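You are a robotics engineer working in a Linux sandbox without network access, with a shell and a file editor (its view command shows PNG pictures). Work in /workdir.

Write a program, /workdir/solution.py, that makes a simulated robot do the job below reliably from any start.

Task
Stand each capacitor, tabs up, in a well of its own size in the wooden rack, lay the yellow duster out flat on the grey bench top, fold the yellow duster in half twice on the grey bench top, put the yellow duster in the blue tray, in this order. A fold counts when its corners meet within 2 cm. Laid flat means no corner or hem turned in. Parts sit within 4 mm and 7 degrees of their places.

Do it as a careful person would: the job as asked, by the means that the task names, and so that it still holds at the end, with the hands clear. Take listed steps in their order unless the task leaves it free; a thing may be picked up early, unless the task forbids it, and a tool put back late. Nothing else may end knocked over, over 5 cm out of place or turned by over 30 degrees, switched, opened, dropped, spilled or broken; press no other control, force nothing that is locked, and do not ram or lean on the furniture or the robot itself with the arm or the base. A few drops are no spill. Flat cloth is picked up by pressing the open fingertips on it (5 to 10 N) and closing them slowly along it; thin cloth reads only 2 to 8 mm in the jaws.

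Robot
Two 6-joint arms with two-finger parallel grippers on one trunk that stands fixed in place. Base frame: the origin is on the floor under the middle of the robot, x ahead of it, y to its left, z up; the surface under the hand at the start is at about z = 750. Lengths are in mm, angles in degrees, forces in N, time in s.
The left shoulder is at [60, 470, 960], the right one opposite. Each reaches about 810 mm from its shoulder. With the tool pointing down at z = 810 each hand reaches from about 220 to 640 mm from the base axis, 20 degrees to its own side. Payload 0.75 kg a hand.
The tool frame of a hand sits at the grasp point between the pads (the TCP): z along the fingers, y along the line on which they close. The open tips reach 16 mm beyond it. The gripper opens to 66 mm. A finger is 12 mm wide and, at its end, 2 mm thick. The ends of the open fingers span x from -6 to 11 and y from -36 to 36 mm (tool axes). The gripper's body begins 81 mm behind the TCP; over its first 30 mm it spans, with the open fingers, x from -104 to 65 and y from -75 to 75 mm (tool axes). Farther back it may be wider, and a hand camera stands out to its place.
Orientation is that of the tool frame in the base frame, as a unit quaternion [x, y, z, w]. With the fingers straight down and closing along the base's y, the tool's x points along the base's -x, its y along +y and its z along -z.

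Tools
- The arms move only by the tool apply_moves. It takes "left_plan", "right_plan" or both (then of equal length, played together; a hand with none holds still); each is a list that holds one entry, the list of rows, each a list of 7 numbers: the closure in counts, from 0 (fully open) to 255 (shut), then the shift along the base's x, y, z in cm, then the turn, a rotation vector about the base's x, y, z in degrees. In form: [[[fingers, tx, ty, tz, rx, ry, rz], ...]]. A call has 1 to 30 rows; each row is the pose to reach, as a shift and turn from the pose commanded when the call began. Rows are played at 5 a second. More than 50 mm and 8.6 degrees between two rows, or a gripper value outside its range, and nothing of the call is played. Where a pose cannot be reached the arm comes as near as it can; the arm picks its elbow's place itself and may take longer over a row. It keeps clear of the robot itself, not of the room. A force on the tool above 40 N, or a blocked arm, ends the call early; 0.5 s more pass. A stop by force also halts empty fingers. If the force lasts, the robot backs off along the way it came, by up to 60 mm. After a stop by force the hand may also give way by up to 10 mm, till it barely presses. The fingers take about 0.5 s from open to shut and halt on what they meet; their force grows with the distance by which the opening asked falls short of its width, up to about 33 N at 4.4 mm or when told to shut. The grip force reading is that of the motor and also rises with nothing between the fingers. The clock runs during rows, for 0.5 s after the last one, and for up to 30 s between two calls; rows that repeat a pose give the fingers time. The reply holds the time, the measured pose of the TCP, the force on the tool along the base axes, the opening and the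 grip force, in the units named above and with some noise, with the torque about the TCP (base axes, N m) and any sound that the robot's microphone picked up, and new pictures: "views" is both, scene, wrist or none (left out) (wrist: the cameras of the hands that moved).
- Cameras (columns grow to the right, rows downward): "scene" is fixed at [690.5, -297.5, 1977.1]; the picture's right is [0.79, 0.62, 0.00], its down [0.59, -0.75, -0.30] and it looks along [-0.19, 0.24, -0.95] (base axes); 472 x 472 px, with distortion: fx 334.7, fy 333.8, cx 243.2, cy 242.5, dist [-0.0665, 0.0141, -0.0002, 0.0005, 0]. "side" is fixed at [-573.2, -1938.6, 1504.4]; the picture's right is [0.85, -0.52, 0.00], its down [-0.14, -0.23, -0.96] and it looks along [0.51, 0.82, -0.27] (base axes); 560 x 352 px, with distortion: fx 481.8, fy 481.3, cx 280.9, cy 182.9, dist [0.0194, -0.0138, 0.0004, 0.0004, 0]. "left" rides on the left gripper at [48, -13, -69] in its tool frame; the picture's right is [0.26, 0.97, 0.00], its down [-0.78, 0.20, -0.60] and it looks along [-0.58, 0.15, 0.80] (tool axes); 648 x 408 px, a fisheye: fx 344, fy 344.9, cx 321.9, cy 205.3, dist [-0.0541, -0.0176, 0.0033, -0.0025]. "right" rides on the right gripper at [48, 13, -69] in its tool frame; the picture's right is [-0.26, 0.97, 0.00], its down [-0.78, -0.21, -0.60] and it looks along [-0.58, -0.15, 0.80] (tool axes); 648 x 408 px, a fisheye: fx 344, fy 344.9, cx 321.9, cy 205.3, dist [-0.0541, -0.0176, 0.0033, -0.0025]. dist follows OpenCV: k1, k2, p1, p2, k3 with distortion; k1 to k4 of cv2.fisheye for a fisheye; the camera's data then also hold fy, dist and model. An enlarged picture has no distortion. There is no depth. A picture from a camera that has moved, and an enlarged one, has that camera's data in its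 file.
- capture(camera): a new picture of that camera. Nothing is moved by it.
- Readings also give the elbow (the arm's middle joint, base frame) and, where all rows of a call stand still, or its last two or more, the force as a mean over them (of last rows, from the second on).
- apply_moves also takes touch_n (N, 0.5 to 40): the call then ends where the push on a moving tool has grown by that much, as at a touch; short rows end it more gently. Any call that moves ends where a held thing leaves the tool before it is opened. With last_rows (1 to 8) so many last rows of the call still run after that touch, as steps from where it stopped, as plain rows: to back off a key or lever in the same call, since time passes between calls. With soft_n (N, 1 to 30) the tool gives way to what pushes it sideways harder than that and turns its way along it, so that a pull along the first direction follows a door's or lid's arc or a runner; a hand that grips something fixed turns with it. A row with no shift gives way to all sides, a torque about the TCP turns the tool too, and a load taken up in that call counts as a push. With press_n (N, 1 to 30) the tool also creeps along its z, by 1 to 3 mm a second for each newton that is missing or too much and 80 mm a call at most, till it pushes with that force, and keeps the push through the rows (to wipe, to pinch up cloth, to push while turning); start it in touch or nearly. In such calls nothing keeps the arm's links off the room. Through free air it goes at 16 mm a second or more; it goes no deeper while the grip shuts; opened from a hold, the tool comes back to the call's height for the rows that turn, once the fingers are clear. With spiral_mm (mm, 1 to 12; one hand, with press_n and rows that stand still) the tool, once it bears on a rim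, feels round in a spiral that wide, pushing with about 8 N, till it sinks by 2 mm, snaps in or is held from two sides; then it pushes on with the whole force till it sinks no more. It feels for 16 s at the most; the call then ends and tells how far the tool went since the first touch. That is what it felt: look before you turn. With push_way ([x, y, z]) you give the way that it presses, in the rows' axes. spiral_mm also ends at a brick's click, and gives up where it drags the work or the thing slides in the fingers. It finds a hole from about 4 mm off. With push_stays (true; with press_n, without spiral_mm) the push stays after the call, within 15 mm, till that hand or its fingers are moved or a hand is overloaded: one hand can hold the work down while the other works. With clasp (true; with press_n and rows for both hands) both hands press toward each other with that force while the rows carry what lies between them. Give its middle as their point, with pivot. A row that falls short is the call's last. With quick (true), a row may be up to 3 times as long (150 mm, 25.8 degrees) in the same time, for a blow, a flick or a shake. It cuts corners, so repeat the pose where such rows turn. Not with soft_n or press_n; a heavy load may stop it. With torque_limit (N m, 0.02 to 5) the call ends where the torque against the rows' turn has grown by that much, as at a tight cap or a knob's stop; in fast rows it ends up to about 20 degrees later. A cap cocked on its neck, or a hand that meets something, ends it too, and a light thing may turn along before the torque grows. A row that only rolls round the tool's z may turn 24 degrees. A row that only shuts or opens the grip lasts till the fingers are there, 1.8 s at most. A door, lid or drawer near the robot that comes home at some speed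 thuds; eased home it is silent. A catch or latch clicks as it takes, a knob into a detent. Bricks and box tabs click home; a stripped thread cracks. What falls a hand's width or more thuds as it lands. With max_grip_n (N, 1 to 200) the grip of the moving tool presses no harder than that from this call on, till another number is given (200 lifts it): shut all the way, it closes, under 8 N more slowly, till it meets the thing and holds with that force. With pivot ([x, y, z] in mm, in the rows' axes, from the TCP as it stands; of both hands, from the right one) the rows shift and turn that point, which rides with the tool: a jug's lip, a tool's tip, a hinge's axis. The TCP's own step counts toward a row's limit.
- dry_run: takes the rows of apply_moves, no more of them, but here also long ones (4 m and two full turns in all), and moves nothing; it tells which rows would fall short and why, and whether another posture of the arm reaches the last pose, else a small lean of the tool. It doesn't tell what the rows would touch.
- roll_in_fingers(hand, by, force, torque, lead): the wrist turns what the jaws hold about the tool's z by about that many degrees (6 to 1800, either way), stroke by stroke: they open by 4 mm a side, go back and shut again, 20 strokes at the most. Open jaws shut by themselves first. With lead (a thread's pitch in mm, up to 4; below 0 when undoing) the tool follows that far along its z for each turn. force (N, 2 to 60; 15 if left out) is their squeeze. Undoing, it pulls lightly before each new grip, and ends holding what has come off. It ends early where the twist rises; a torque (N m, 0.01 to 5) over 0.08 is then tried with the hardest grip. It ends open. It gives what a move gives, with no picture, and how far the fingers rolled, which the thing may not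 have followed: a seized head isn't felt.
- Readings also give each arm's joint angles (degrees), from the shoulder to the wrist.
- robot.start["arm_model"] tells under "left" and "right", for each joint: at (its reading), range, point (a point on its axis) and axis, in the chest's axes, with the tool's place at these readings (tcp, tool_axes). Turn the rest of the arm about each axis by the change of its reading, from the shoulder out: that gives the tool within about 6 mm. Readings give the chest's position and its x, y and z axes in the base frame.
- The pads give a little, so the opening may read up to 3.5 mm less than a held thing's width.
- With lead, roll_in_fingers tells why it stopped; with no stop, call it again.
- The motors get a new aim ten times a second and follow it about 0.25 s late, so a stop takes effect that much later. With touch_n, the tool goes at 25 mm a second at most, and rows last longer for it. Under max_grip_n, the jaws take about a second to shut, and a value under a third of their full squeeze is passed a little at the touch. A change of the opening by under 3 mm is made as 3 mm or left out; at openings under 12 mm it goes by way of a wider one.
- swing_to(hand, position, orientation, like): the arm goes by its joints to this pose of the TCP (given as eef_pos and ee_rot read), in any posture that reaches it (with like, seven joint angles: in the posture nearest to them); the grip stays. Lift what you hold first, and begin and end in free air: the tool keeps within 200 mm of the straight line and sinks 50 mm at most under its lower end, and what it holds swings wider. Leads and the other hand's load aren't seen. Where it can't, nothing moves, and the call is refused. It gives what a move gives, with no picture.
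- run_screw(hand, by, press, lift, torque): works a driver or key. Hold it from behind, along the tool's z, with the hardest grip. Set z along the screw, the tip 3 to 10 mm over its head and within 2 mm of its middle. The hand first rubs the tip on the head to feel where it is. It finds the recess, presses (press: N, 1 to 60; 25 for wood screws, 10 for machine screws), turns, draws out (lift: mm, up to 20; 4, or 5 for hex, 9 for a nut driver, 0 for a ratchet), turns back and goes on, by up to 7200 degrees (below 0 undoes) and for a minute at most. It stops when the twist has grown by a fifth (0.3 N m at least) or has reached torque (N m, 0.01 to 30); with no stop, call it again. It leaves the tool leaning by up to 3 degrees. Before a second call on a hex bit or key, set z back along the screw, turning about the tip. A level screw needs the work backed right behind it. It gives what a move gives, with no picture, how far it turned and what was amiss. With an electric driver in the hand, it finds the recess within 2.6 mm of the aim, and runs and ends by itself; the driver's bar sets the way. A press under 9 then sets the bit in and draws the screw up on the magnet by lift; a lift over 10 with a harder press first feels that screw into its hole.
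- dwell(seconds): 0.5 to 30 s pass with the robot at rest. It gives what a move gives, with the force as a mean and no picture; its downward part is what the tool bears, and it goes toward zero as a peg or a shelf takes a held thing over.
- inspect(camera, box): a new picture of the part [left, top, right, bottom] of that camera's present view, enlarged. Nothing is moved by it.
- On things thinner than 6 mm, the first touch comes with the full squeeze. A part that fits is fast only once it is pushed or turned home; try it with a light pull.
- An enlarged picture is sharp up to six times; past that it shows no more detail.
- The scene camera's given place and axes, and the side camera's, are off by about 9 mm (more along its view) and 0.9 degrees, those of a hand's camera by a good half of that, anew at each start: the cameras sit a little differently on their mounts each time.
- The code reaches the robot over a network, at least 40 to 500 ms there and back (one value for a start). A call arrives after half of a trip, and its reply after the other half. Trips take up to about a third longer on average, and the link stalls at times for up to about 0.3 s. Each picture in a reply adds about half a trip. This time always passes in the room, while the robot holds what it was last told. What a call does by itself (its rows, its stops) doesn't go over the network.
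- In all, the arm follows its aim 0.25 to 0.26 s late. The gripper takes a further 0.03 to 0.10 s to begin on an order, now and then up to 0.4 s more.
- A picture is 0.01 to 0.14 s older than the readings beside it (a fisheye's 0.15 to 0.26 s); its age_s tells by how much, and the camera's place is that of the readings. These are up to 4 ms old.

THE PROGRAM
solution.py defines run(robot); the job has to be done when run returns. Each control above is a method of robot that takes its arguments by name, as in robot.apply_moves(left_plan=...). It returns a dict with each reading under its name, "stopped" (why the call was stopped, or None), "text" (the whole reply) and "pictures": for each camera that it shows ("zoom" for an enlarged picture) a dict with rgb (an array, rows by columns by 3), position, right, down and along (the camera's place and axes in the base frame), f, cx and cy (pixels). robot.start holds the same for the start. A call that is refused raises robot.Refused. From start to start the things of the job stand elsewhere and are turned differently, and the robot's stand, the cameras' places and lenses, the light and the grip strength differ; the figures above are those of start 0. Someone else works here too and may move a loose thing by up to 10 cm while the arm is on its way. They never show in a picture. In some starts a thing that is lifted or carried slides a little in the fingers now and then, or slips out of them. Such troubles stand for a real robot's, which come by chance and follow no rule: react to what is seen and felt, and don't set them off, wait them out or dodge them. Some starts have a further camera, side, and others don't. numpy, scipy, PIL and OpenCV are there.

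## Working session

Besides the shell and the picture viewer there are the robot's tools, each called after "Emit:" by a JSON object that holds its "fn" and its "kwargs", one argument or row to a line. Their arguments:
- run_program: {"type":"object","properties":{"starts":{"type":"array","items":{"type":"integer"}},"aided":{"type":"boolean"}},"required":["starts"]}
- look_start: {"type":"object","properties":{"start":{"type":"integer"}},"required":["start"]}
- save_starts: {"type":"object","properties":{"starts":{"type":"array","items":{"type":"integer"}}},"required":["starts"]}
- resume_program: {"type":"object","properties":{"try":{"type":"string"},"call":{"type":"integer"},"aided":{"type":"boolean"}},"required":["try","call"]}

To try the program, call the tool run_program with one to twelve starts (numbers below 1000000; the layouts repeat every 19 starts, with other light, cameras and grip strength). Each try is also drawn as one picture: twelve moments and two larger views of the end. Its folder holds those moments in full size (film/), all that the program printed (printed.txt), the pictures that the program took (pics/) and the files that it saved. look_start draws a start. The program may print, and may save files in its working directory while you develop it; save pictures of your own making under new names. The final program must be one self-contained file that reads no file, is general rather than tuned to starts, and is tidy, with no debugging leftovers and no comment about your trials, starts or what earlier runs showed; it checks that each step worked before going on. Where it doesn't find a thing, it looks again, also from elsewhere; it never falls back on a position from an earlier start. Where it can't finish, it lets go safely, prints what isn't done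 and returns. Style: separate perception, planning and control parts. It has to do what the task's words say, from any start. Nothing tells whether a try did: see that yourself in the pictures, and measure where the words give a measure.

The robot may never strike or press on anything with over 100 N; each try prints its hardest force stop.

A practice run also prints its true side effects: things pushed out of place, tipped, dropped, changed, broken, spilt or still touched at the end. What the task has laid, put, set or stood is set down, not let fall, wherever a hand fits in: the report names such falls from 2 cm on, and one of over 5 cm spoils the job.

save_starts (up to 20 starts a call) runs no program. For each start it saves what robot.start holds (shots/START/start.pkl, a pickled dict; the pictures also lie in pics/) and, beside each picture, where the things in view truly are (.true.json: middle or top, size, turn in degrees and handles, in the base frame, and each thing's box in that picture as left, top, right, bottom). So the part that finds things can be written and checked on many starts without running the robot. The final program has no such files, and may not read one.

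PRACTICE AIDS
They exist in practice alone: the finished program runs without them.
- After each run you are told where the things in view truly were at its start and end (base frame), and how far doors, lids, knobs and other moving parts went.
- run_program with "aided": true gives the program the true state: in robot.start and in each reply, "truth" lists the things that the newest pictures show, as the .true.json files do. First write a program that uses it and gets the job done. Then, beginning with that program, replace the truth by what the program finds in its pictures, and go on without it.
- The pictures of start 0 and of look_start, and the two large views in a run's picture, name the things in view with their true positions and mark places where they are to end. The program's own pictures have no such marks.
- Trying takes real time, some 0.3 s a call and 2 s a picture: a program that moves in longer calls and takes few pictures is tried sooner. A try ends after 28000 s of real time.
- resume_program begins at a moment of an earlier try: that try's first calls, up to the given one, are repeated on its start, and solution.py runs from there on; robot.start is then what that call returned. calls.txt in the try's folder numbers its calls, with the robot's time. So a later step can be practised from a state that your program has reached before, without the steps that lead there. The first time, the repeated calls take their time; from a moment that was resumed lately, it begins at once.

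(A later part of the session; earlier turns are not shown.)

```bash
cd /workdir && ls && wc -l src/*.py && cat src/gb_duster_plans.py
```

```text
an1.py
an10.py
an11.py
an12.py
an13.py
an14.py
an15.py
an16.py
an17.py
an18.py
an19.py
an2.py
an20.py
an21.py
an22.py
an23.py
an24.py
an25.py
an26.py
an27.py
an28.py
an29.py
an3.py
an30.py
an31.py
an32.py
an33.py
an34.py
an35.py
an36.py
an37.py
an38.py
an39.py
an4.py
an40.py
an41.py
an42.py
an43.py
an44.py
an45.py
an46.py
an5.py
an6.py
an60.py
an62.py
an7.py
an70.py
an71.py
an72.py
an73.py
an74.py
an75.py
an76.py
an77.py
an8.py
an80.py
an9.py
build.py
cal.pkl
cal_0.pkl
cal_12.pkl
dev_c1.py
dev_caps.py
dev_common.py
dev_ctl.py
dev_d1.py
dev_k0.py
dev_k1.py
dev_k10.py
dev_k11.py
dev_k12.py
dev_k13.py
dev_k14.py
dev_k15.py
dev_k16.py
dev_k17.py
dev_k18.py
dev_k19.py
dev_k2.py
dev_k20.py
dev_k21.py
dev_k22.py
dev_k23.py
dev_k3.py
dev_k4.py
dev_k5.py
dev_k6.py
dev_k7.py
dev_k8.py
dev_k9.py
dev_m0.py
dev_m1.py
dev_m10.py
dev_m2.py
dev_m3.py
dev_m4.py
dev_m5.py
dev_m6.py
dev_m7.py
dev_m8.py
dev_m9.py
dev_n1.py
dev_p1.py
dev_p2.py
dev_q0.py
dev_q1.py
dev_q2.py
dev_q3.py
dev_q4.py
dev_q5.py
dev_r1.py
dev_survey.py
e1.py
ed.py
geo.py
lg.sh
lib.py
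mont.py
off.py
pics
rooms.pkl
runs
sheet.py
shots
solution.py
src
start0
ticket
undef.py
v
    62 src/a_head.py
   291 src/b_geometry.py
   308 src/c_perception.py
   258 src/d_capacitors.py
   257 src/e_duster.py
    92 src/f_calibration.py
   337 src/g_planning.py
   389 src/gb_duster_plans.py
   287 src/h_control.py
   116 src/j_survey.py
   203 src/k_racking.py
   313 src/l_spreading.py
   122 src/m_folding.py
    28 src/z_run.py
  3063 total


# ======================================================================================================
# Planning: handling the duster
# ======================================================================================================

PLEAT_OPENING, PLEAT_TAIL, PLEAT_DEPTH = 44.0, 10.0, 13.0   # of a pinch at a corner: its width, and its distance from the edges
EDGE_SPAN = DUSTER_SIZE[1] - 2 * (PLEAT_TAIL + PLEAT_OPENING) + 6   # between two such pinches on a short edge
OVER_TRAY_Z = BENCH_Z + TRAY_SIZE[2] + 45    # a corner that is held this high does not catch on the tray


def tip_pose(point, axes):
    return make_pose(np.asarray(point, float) - axes @ TIP, axes)


def tilted_axes(yaw, lean, tilt):
    """Axes of a hand whose fingers are swung to its left by `tilt` degrees."""
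    return turn(np.radians(tilt) * heading(np.radians(yaw))) @ tool_axes(yaw, lean)


def degrees_of(vector):
    return float(np.degrees(bearing(vector)))


def hands_gap(first, second, opening=20.0):
    """How near two hands come to each other."""
    points = hand_points(opening)
    return cKDTree(carry(first, points)).query(carry(second, points))[0].min()


def within_reach(model, point, axes):
    """The pose with the fingertips at `point` that is tilted outward from these axes as little as the arm needs, or None."""
    outward = unit(at_height(point - model.chain.shoulder, 0.0))
    for tilt in np.radians(np.arange(0, 76, 3)):
        pose = tip_pose(point, turn(tilt * np.cross(outward, UP)) @ axes)
        if ease_of(model, pose) > 8:
            return pose
    return None


def carrying_pose(room, arm, point, yaw, lean, tilt=0.0):
    """A pose with the fingertips at `point` or, if something is in the way there, above it."""
    axes = tilted_axes(yaw, lean, tilt)
    for rise in np.arange(0.0, 160.0, 4.0):
        pose = within_reach(arm.model, point + rise * UP, axes)
        if pose is not None and room.clearance(pose, 10.0) > 5:
            return pose
    raise Trouble(f'the {arm.side} hand does not get to {np.round(point)}')


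def finely(stops, spacing=45.0):
    """Rows of numbers that begin with a point, with more put in so that the points are `spacing` apart at most."""
    stops = np.array(stops, float)
    rows = [stops[:1]]
    for first, second in zip(stops, stops[1:]):
        rows.append(np.linspace(first, second, int(np.linalg.norm((second - first)[..., :3], axis=-1).max() / spacing) + 2)[1:])
    return np.concatenate(rows)


def single_route(room, arm, stops):
    """Poses through stops of x, y, z of the fingertips, yaw, lean and perhaps tilt."""
    return [carrying_pose(room, arm, stop[:3], *stop[3:]) for stop in finely(stops)]


def pair_routes(room, arms, stops):
    """Routes for two hands through stops that each hold x, y, z, yaw, lean and perhaps tilt for both; the hands lean apart as needed."""
    routes = {arm: [] for arm in arms}
    for stop in finely(stops):
        across = np.cross(UP, unit(at_height(stop[1, :3] - stop[0, :3], 0.0)))
        for spread in np.radians(np.arange(0, 41, 4)):
            poses = [carrying_pose(room, arm, each[:3], *each[3:]) for arm, each in zip(arms, stop)]
            poses = [within_reach(arm.model, carry(pose, TIP), turn(way * spread * across) @ pose[:3, :3])
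                     for arm, pose, way in zip(arms, poses, (-1, 1))]
            if all(pose is not None for pose in poses) and hands_gap(*poses) > 16:
                break
        else:
            raise Trouble('the hands would meet')
        for arm, pose in zip(arms, poses):
            routes[arm].append(pose)
    return routes


def abreast(x, y, z, lean, yaw=0.0):
    """A stop for the left and the right hand that hold a short edge across `yaw`."""
    left = EDGE_SPAN / 2 * heading(np.radians(yaw + 90))
    return [np.r_[(x, y, z) + way * left, yaw - 12 * way, lean] for way in (1, -1)]


def joint_route(arm, start, end, count=10):
    """Poses from one near the present pose to another, along which the joints turn evenly."""
    joints = [arm.model.joints_for(start, arm.joints), arm.model.joints_for(end)]
    if joints[0] is None or joints[1] is None:
        raise Trouble(f'the {arm.side} arm does not reach {np.round(end[:3, 3])}')
    return [arm.model.tool(each) for each in np.linspace(*joints, count + 1)[1:]]


@dataclass(eq=False)
class Touch:
    """How a hand comes down on the duster; its fingers close across `yaw`, and it slides by `slide` while it presses."""
    arm: object
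    point: np.ndarray
    yaw: float
    lean: float = 0.0
    opening: float = PLEAT_OPENING
    slide: np.ndarray = field(default_factory=lambda: np.zeros(3))
    level: float = CLOTH_Z
    tilt: float = 0.0

    @property
    def way(self):
        return heading(np.radians(self.yaw))

    @property
    def left(self):
        return np.cross(UP, self.way)

    def pose(self, height=0.0, share=0.0):
        axes = tilted_axes(self.yaw, self.lean, self.tilt)
        lower_edge = TIP + (5 * np.clip(self.lean / 10, -1, 1), 0, 0)
        return make_pose(at_height(self.point + share * self.slide, self.level + height) - axes @ lower_edge, axes)

    def hover(self):
        pose = self.pose(20) @ make_pose((0, 0, -40))
        return within_reach(self.arm.model, carry(pose, TIP), pose[:3, :3])

    def possible(self, room, ease):
        return (all(ease_of(self.arm.model, self.pose(15, share)) > ease for share in (0, 1))
                and all(room.clearance(self.pose(0, share), self.opening) > 3 for share in (0, 0.7))
                and self.hover() is not None and room.clearance(self.hover(), self.opening) > 3)


def fitted(room, touch, play=0.0, least=-40.0):
    """The possible touch that is most like this one in its lean and, within `play` degrees, in its yaw; or None."""
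    if room.in_tray(touch.point):
        room, touch = room.with_open_tray(), replace(touch, level=CLOTH_Z + TRAY_FLOOR_Z - BENCH_Z)
    ways = itertools.product(np.arange(-play, play + 1, 8.0), np.arange(-84.0, 85.0, 3.0), (9.0, 3.0))
    for yaw, lean, ease in sorted(ways, key=lambda way: abs(way[0]) + abs(way[1]) - 2 * way[2]):
        changed = replace(touch, yaw=touch.yaw + yaw, lean=touch.lean + lean)
        if least <= changed.lean < 45 and changed.possible(room, ease):
            return changed
    return None


def corner_touch(arm, point, along, inward):
    """A pinch at the corner `point` that closes `along` one edge, with the hand facing out over that edge."""
    middle = point + along * (PLEAT_TAIL + PLEAT_OPENING / 2) + inward * PLEAT_DEPTH
    return Touch(arm, middle, degrees_of(-inward), 20.0)


def square_to(along, toward):
    """The level direction at right angles to `along` that points to the side of `toward`."""
    across = np.cross(UP, along)
    return across * np.sign(across @ toward)


def outward_touch(room, arms, corner, side):
    """A pinch at a corner that closes along one of its sides and faces out over it, by the hand of that end; or None."""
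    along = corner.sides[side]
    inward = square_to(along, corner.inward)
    arm = arms[0] if np.cross(along, inward)[2] < 0 else arms[1]
    return fitted(room, corner_touch(arm, corner.point, along, inward), 24, least=-10.0)


def any_touch(room, arms, point, opening, yaws=()):
    """A pinch at a point by whichever hand gets there best, with one of these yaws if any are given; or None."""
    touches = []
    for arm in arms:
        natural = degrees_of(point - arm.model.chain.shoulder)
        for yaw in yaws or natural + np.array([0, 40, -40, 90, -90]):
            touch = fitted(room, Touch(arm, point, yaw, 5.0, opening))
            if touch is not None:
                touches.append((abs(touch.lean) + 0.15 * abs(np.degrees(wrapped(np.radians(yaw - natural)))), touch))
    return min(touches, key=lambda each: each[0], default=(0, None))[1]


def lane(room):
    """The near end and the middle line of the strip between the tray and the rack on which the duster is handled."""
    right = carry(room.tray, box_corners(TRAY_SIZE))[:, 1].max()
    left = carry(room.rack, box_corners(RACK_SIZE))[:, 1].min()
    near = max(room.bench[0, 3] - BENCH_SIZE[0] / 2, STAND_FRONT + 58)
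    return near, min(right + DUSTER_SIZE[1] / 2 + 18, (right + left) / 2)


LOWEST_LEVEL_Z = 925.0                       # a level hand at this height has its camera above the capacitors
HANGING_YAWS = (70.0, 32.0, 78.0, 45.0)      # of the hand that holds the duster up, in degrees inward
LEVEL_YAWS = (95.0, 122.0, 66.0)             # of the hand that takes its lowest corner


def hanging_pose(room, arm, yaw=HANGING_YAWS[0]):
    """Where a hand holds the duster high enough for the other one to take its lowest corner."""
    return tip_pose((395.0, lane(room)[1] + 25 * (arm.sign - 0.6), 1380.0), tool_axes(-yaw * arm.sign, 85))


def level_hand(arm, point, distance=0.0, yaw=LEVEL_YAWS[0]):
    """A hand that points across the bench from its own side, at a point so far ahead of its TCP."""
    return make_pose(at_height(point, max(point[2], LOWEST_LEVEL_Z)), tool_axes(-yaw * arm.sign, 88)) @ make_pose((0, 0, -distance))


def workable(room, arm, *poses):
    return all(ease_of(arm.model, pose) > 4 and room.clearance(pose) > 4 for pose in poses)


def side_views(room, arm, point):
    """Poses from which a level hand sees `point` from different sides."""
    poses = []
    for yaw in sorted(LEVEL_YAWS):
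        ways = itertools.product(np.linspace(yaw, LEVEL_YAWS[0], 6), (175, 150))
        poses += [next((pose for pose in (level_hand(arm, point, far, way) for way, far in ways) if workable(room, arm, pose)), None)]
    poses = [pose for pose in poses if pose is not None]
    if len(poses) < 2:
        raise Trouble(f'the {arm.side} hand cannot look round the hanging duster')
    return poses


def lowest_grip(room, arm, silhouettes, tip):
    """The width, the place and the yaw of the narrowest way in which a level hand can grip the duster's lowest tip; or None."""
    middle, grips = place_above_tip(silhouettes, tip, max(tip[2] + 19, LOWEST_LEVEL_Z)), []
    for silhouette in silhouettes:
        ends = silhouette.section(middle)
        point = middle + (np.ptp(ends) < 58) * ends.mean() * silhouette.left
        for yaw in np.linspace(abs(degrees_of(middle - silhouette.origin)), LEVEL_YAWS[0], 5):
            if workable(room, arm, level_hand(arm, point, 100, yaw), level_hand(arm, point, -5, yaw)):
                grips.append((np.ptp(ends), point, yaw))
                break
    return min(grips, key=lambda grip: max(grip[0], 28.0) + 0.1 * abs(grip[2] - LEVEL_YAWS[0]), default=None)


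def first_touch(room, arms, footprint):
    """How to take up a duster that lies anyhow: at a corner if one shows, else at an outlying part."""
    for corner in footprint.corners():
        along = corner.sides[np.argmax(np.abs(corner.sides[:, 1]))]
        wish = corner_touch(None, corner.point, along, square_to(along, corner.inward))
        touch = any_touch(room, arms, wish.point + 4 * corner.inward, 40.0, (wish.yaw, wish.yaw - 180))
        if corner.likeness > 0.25 and touch is not None:
            return touch
    points = footprint.points[::97]
    inner = points[footprint.value(footprint.depth(), points) > 14]
    reach = flat_distance(inner, footprint.points.mean(0)) - np.maximum(0.0, inner[:, 0] - 480)
    for point in inner[np.argsort(-reach)][::4]:
        touch = any_touch(room, arms, point, 54.0)
        if touch is not None:
            return touch
    raise Trouble('the duster is out of reach')


def apex_touch(room, arms, footprint, keeper):
    """With the duster laid out from its diagonal: a pinch at one of its two tips; or None.

    It is the tip that a short edge joins to the keeper's corner, or with no keeper the one that lies on top.
    """
    tips = []
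    for arm, corner, side in itertools.product(arms, footprint.corners(), (0, 1)):
        way, short, long = at_height(arm.tip - corner.point, 0.0), corner.sides[side], corner.sides[1 - side]
        if corner.likeness > 0.4 and 170 < np.linalg.norm(way) < 305 and unit(way) @ short > 0.93:
            touch = outward_touch(room, arms, corner, side)
            if touch is not None and touch.arm is not arm:
                tips.append((3 * (arm is keeper) + footprint.follows(corner.point + 55 * short + 150 * long, long), touch))
    return max(tips, key=lambda tip: tip[0], default=(0, None))[1]


def far_corner_touches(room, arms, footprint):
    """Pinches at the two corners of a short edge that lies across, on the far side of the duster; or None."""
    corners = [corner for corner in footprint.corners() if corner.true]
    for left, right in itertools.permutations(corners, 2):
        along = unit(right.point - left.point)
        inward = np.cross(along, UP)
        if (-45 < flat_distance(left.point, right.point) - DUSTER_SIZE[1] < 12 and inward[0] < -0.6
                and min(left.inward @ unit(inward + along), right.inward @ unit(inward - along)) > 0.9):
            touches = [fitted(room, replace(corner_touch(arm, corner.point, way, inward), yaw=degrees_of(-inward) - 12 * arm.sign,
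                                            lean=32.0, slide=way * PLEAT_OPENING / 2), 24)
                       for arm, corner, way in zip(arms, (left, right), (along, -along))]
            if all(touches) and hands_gap(*(touch.pose(0, 1) for touch in touches)) > 12:
                return touches
    return None


def pair_fitted(room, choices, play):
    """The first of several choices of two touches that both hands can make at once."""
    for choice in choices:
        touches = [fitted(room, touch, play) for touch in choice]
        if all(touches) and min(hands_gap(*(touch.pose(0, share) for touch in touches)) for share in (0, 1)) > 12:
            return touches
    raise Trouble('the hands do not get to their places on the duster')


def far_edge_touches(room, arms):
    """Where the pleats on a short edge are set down and opened, as far out as the duster's length needs."""
    near, middle = lane(room)
    return pair_fitted(room, ([Touch(arm, np.array([near + x, middle + arm.sign * (EDGE_SPAN / 2 - 3), CLOTH_Z]), -12.0 * arm.sign, 36.0,
                                     slide=np.array([4, arm.sign * 0.75 * PLEAT_OPENING, 0])) for arm in arms]
                              for x in range(372, 280, -12)), 24)


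def smoothing_touches(room, arms, footprint):
    """Strokes near the far corners of the open duster that draw it smooth, and wholly onto the bench."""
    near, middle = lane(room)
    points = footprint.points
    far, aside = np.percentile(points[:, 0], 99), np.median(points[:, 1])
    shift = np.array([np.clip(near + 12 - np.percentile(points[:, 0], 0.3), 14, 70), np.clip(middle - aside, -30, 30), 0])
    return pair_fitted(room, ([Touch(arm, np.array([far - back, aside + arm.sign * (DUSTER_SIZE[1] / 2 - inset), CLOTH_Z]),
                                     -24.0 * arm.sign, 28.0, 40.0, shift + (0, 12 * arm.sign, 0)) for arm in arms]
                              for back in (30, 50, 75, 100) for inset in (32, 52)), 24)


def first_fold_touches(room, arms, footprint):
    """Pinches at the middles of the long edges."""
    right, left = footprint.halving_points(footprint.frame()[0][:3, 0], (13, 13))
    yaw = degrees_of(left - right)
    return pair_fitted(room, ([Touch(arms[0], left, yaw - 180, 12.0, 47.0), Touch(arms[1], right, yaw, lean, 47.0)]
                              for lean in (12.0, 24.0)), 0)


def second_fold_touches(room, arms, footprint):
    """Touches at the ends of the line that halves the folded duster: at its crease, and at its open edge."""
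    far, near = footprint.halving_points(footprint.frame()[0][:3, 1], (17, 12))
    far = far - 4 * RIGHTWARD                # the left hand can't tilt at this end, so its lower half lands short
    yaw = degrees_of(far - near)
    return pair_fitted(room, ([Touch(arms[0], far, yaw, 3.0, 64.0), Touch(arms[1], near, yaw, lean, 64.0)]
                              for lean in (22.0, 26.0, 30.0, 34.0)), 0)


def ridge_touches(room, arms, footprint):
    """Grips on the ends of the ridge, tilted to leave more to the right half, which goes round the outside of a bend as it is laid."""
    crease, edge = second_fold_touches(room, arms, footprint)
    return replace(crease, opening=44.0, tilt=-22.0), replace(edge, opening=54.0, tilt=-10.0)


def moved_to(room, touch, point):
    moved = fitted(room, replace(touch, point=point))
    if moved is None:
        raise Trouble('the duster lies out of reach')
    return moved


def crease_routes(room, touches, travel, path, slack=0.0):
    """Routes for the hands that hold a crease which is to be laid down in the direction `travel`.

    A stop of the path has x, y and z of the crease's middle, how far each hand's fingers are tilted back, and the share
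    of their lean that the hands keep.
    """
    between = carry(touches[0].pose(), TIP) - carry(touches[1].pose(), TIP)
    along = square_to(travel, between)
    half, swing = (np.linalg.norm(between) - slack) / 2 * along, np.degrees(wrapped(bearing(along) - bearing(between)))
    backs = [-np.sign(heading(np.radians(touch.yaw + 90)) @ travel) for touch in touches]
    stops = [[np.r_[stop[:3] + way * half, touch.yaw + swing, touch.lean * stop[5], back * tilt]
              for touch, way, back, tilt in zip(touches, (1, -1), backs, stop[3:5])] for stop in np.array(path, float)]
    return pair_routes(room, [touch.arm for touch in touches], stops)


FIRST_HANG_X = 258.0
# Ahead of the place where the halves hang: x, z, and the tilt of the fingers. The hems touch down at a low angle.
FIRST_LAY = ((0, 951, 35), (22, 940, 58), (50, 921, 58), (80, 894, 58), (175, 800, 35), (207, 770, 22), (215, 765, 20))
# To the left of the lane's middle: y, z, the tilts of both hands, and the share of their lean.
SECOND_LAY = ((120, 910, 0, 30, 1), (120, 907, 5, 42, 0.45), (120, 905, 10, 55, 0), (105, 875, 10, 58, 0), (65, 840, 5, 58, 0),
              (12, 800, 0, 55, 0), (-22, 774, 0, 50, 0), (-30, 768, 0, 48, 0))


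def first_fold_routes(room, touches):
    """The routes that lift the duster till its halves hang together, and those that lay them down away from the robot."""
    x, y = (touches[0].point[0] + touches[1].point[0]) / 2, lane(room)[1]
    rise = ((x, 790, 0), (x - 10, 860, 0), (x - 60, 950, 0), (FIRST_HANG_X, FIRST_LAY[0][1], 0))
    lay = np.array(FIRST_LAY) + (FIRST_HANG_X, 0, 0)
    return [crease_routes(room, touches, AHEAD, [(x, y, z, tilt, tilt, 1) for x, z, tilt in path]) for path in (rise, lay)]


def second_fold_routes(room, touches):
    """The same for the halved duster, which is laid down toward the tray."""
    x, y, _ = (touches[0].point + touches[1].point) / 2
    lay = [(x, lane(room)[1] + aside, *rest) for aside, *rest in SECOND_LAY]
    rise = [(x, y, 790, 0, 0, 1), (x, y + 5, 830, 0, 5, 1), (x, y + 30, 915, 0, 15, 1), *lay[:3]]
    return [crease_routes(room, touches, RIGHTWARD, path, slack=3.0) for path in (rise, lay[2:])]


def crease_touch(room, arm, footprint):
    """A grip astride the middle of the folded duster's right edge, tilted so that the outer finger slides on the bench."""
    pose, _ = footprint.frame()
    point = footprint.chord(pose[:3, 3], pose[:3, 1])[0]
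    return moved_to(room, Touch(arm, point, degrees_of(pose[:3, 0]), 5.0, 28.0, tilt=12.0), point)


def tray_route(room, touch):
    """The way on which the folded duster is drawn by its right edge over the tray's rim."""
    turned = wrapped(yaw_of(room.tray), np.pi / 2)
    half = np.abs(carry(level_pose(0, 0, 0, yaw_of(room.tray) - turned), TRAY_SIZE / 2))[1]
    tray = level_pose(*room.tray[:2, 3], 0.0, turned)
    way = np.array([(-10, half + 25, 815), (0, half - 25, 815), (0, 30, 790), (0, -60, 766)])
    way = way[min(3, np.sum(way[:, 1] > carry(inverse(tray), touch.point)[1] - 20)):]
    stops = [np.r_[at_height(touch.point, touch.level + 37) + (10, -20, 0), touch.yaw, touch.lean, 20]]
    return single_route(room.with_open_tray(), touch.arm, stops + [np.r_[carry(tray, stop), np.degrees(turned), 5, 25] for stop in way])
```

```bash
cd /workdir && cat src/m_folding.py src/z_run.py
```

```text
# ======================================================================================================
# The job: folding the duster, and putting it away
# ======================================================================================================

FOLDED_Z = CLOTH_Z + 7.0
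RIDGE_SLACK = 25.0                           # the width that a ridge takes up: enough for steep flanks, too little to topple


def aim_as_planned(rig, room, plan, lies_right):
    """Sees that the duster lies right and takes the hands over their places, anew if it is moved meanwhile."""
    for _ in range(4):
        footprint = look_afresh(rig, room)
        if not lies_right(footprint):
            raise Trouble('its outline is not as it should be')
        touches = plan(room, rig.arms, footprint)
        if aim(rig, touches, footprint):
            return touches, footprint
    raise Trouble('the hands do not see the duster where it should be')


def aim_inside_edge(rig, room, touch, inward, depth):
    """The touch, moved to this depth inside the edge that the hand's camera sees below it."""
    return moved_to(room, touch, edge_near(rig.look(touch.arm), touch.point, inward) + depth * inward)


def fold_away(rig, room):
    """Lifts the duster by the middles of its long edges, and lays the halves down together, away from the robot."""
    touches, _ = aim_as_planned(rig, room, first_fold_touches, lies_flat)
    rise, lay = first_fold_routes(room, touches)
    pinch_up(rig, touches, 9)
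    carry_duster(rig, rise, 110)
    carry_duster(rig, lay, 110)
    release(rig, *rig.arms)


def raise_ridge(rig, room):
    """Pushes a ridge up along the second fold's line, in short strokes so that the lower layer follows; gives the footprint."""
    touches, footprint = aim_as_planned(rig, room, second_fold_touches, lies_halved)
    width, wanted = footprint.near_width(), RIDGE_SLACK
    for _ in range(4):
        press_on(rig, touches, (8, 6))
        closing = min(wanted + 1, 23) * np.array([0.2, 0.4, 0.6, 0.8, 1, 1, 1])
        slide_along(rig, touches, [1] * len(closing), (8, 6), [touch.opening for touch in touches] - closing[:, None])
        lift_off(rig, *rig.arms)
        footprint = look_afresh(rig, room)
        wanted = RIDGE_SLACK - width + footprint.near_width()
        if wanted < 5:
            return footprint
        touches = second_fold_touches(room, rig.arms, footprint)
        aim(rig, touches, footprint)
    raise Trouble('its lower layer does not rise')


def grip_ridge(rig, room, footprint):
    """Shuts the fingers on both ends of the ridge, at the height where its flanks are steepest."""
    for _ in range(3):
        crease, edge = ridge_touches(room, rig.arms, footprint)
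        hover(rig, [crease, edge])
        touches = crease, aim_inside_edge(rig, room, edge, edge.way, 10.0)
        rig.move({touch.arm: [touch.pose(30), touch.pose(11.5)] for touch in touches}, speed=60)
        rig.grip({edge.arm: 0.0}, 8)
        if holds_cloth(edge.arm):            # this end comes first, as a grip at the crease may draw it away
            rig.grip({crease.arm: 0.0}, 8)
            return touches
        release(rig, *rig.arms)
        footprint = look_afresh(rig, room)
    raise Trouble('the fingers miss the ridge')


def fold_rightward(rig, room):
    """Lifts the halved duster by the line that halves it again, and lays it down toward the tray.

    Fingers that shut on two flat layers may take up only the upper one, so they shut on a ridge that runs through both.
    """
    touches = grip_ridge(rig, room, raise_ridge(rig, room))
    rise, lay = second_fold_routes(room, touches)
    carry_duster(rig, {touch.arm: [touch.pose(25)] for touch in touches}, 30)
    carry_duster(rig, rise, 110)
    carry_duster(rig, lay, 100)
    release(rig, *rig.arms)


def draw_into_tray(rig, room):
    """Draws the folded duster into the tray; if it slips from the fingers on the way, it is gripped again."""
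    arm, footprint = rig.right, look_afresh(rig, room, FOLDED_Z)
    if not lies_quartered(footprint):
        raise Trouble('its outline is not as it should be')
    for _ in range(4):
        try:
            touch = crease_touch(room, arm, footprint)
            hover(rig, [touch])
            touch = aim_inside_edge(rig, room, touch, touch.left, touch.opening / 2 - 4)
            route = tray_route(room, touch)
            pinch_up(rig, [touch], 4)
            carry_duster(rig, {arm: route}, 110)
            release(rig, arm)
        except Trouble as trouble:
            if holds_cloth(arm):
                raise
            print(f'Gripping the folded duster again: {trouble}.')
            release(rig, arm)
        footprint = look_afresh(rig, room, FOLDED_Z + TRAY_FLOOR_Z - BENCH_Z)
        if not lies_quartered(footprint, 10):
            raise Trouble('it has come unfolded')
        if room.in_tray(footprint.points, margin=4).all():
            return
    raise Trouble('it does not come to lie in the tray')


def fold_and_stow(rig, room):
    """Lays the duster out, folds it twice and puts it in the tray; if it comes out wrong, all that is done anew."""
    for _ in range(6):
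        lay_out_flat(rig, room)
        try:
            fold_away(rig, room)
            fold_rightward(rig, room)
            return draw_into_tray(rig, room)
        except Trouble as trouble:
            print(f'Laying the duster out anew: {trouble}.')
    raise Trouble('the duster does not fold neatly')


# ======================================================================================================
# The whole job
# ======================================================================================================

def let_go_safely(rig, room):
    """Sets down what the hands hold, and takes them clear."""
    try:
        put_down(rig, room)
        stand_back(rig)
    except Trouble as trouble:
        print(f'The hands stay where they are: {trouble}.')


def run(robot):
    rig, room = Rig(robot), None
    undone = ['standing the capacitors in their wells', 'laying out, folding and stowing the duster']
    try:
        room, views = survey(rig)
        rack_capacitors(rig, room, views)
        del undone[0]
        fold_and_stow(rig, room)
        print('The job is done.')
    except Trouble as trouble:
        print(f'Stopping: {trouble}. Not done: {"; ".join(undone)}.')
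        if room is not None:
            let_go_safely(rig, room)
```

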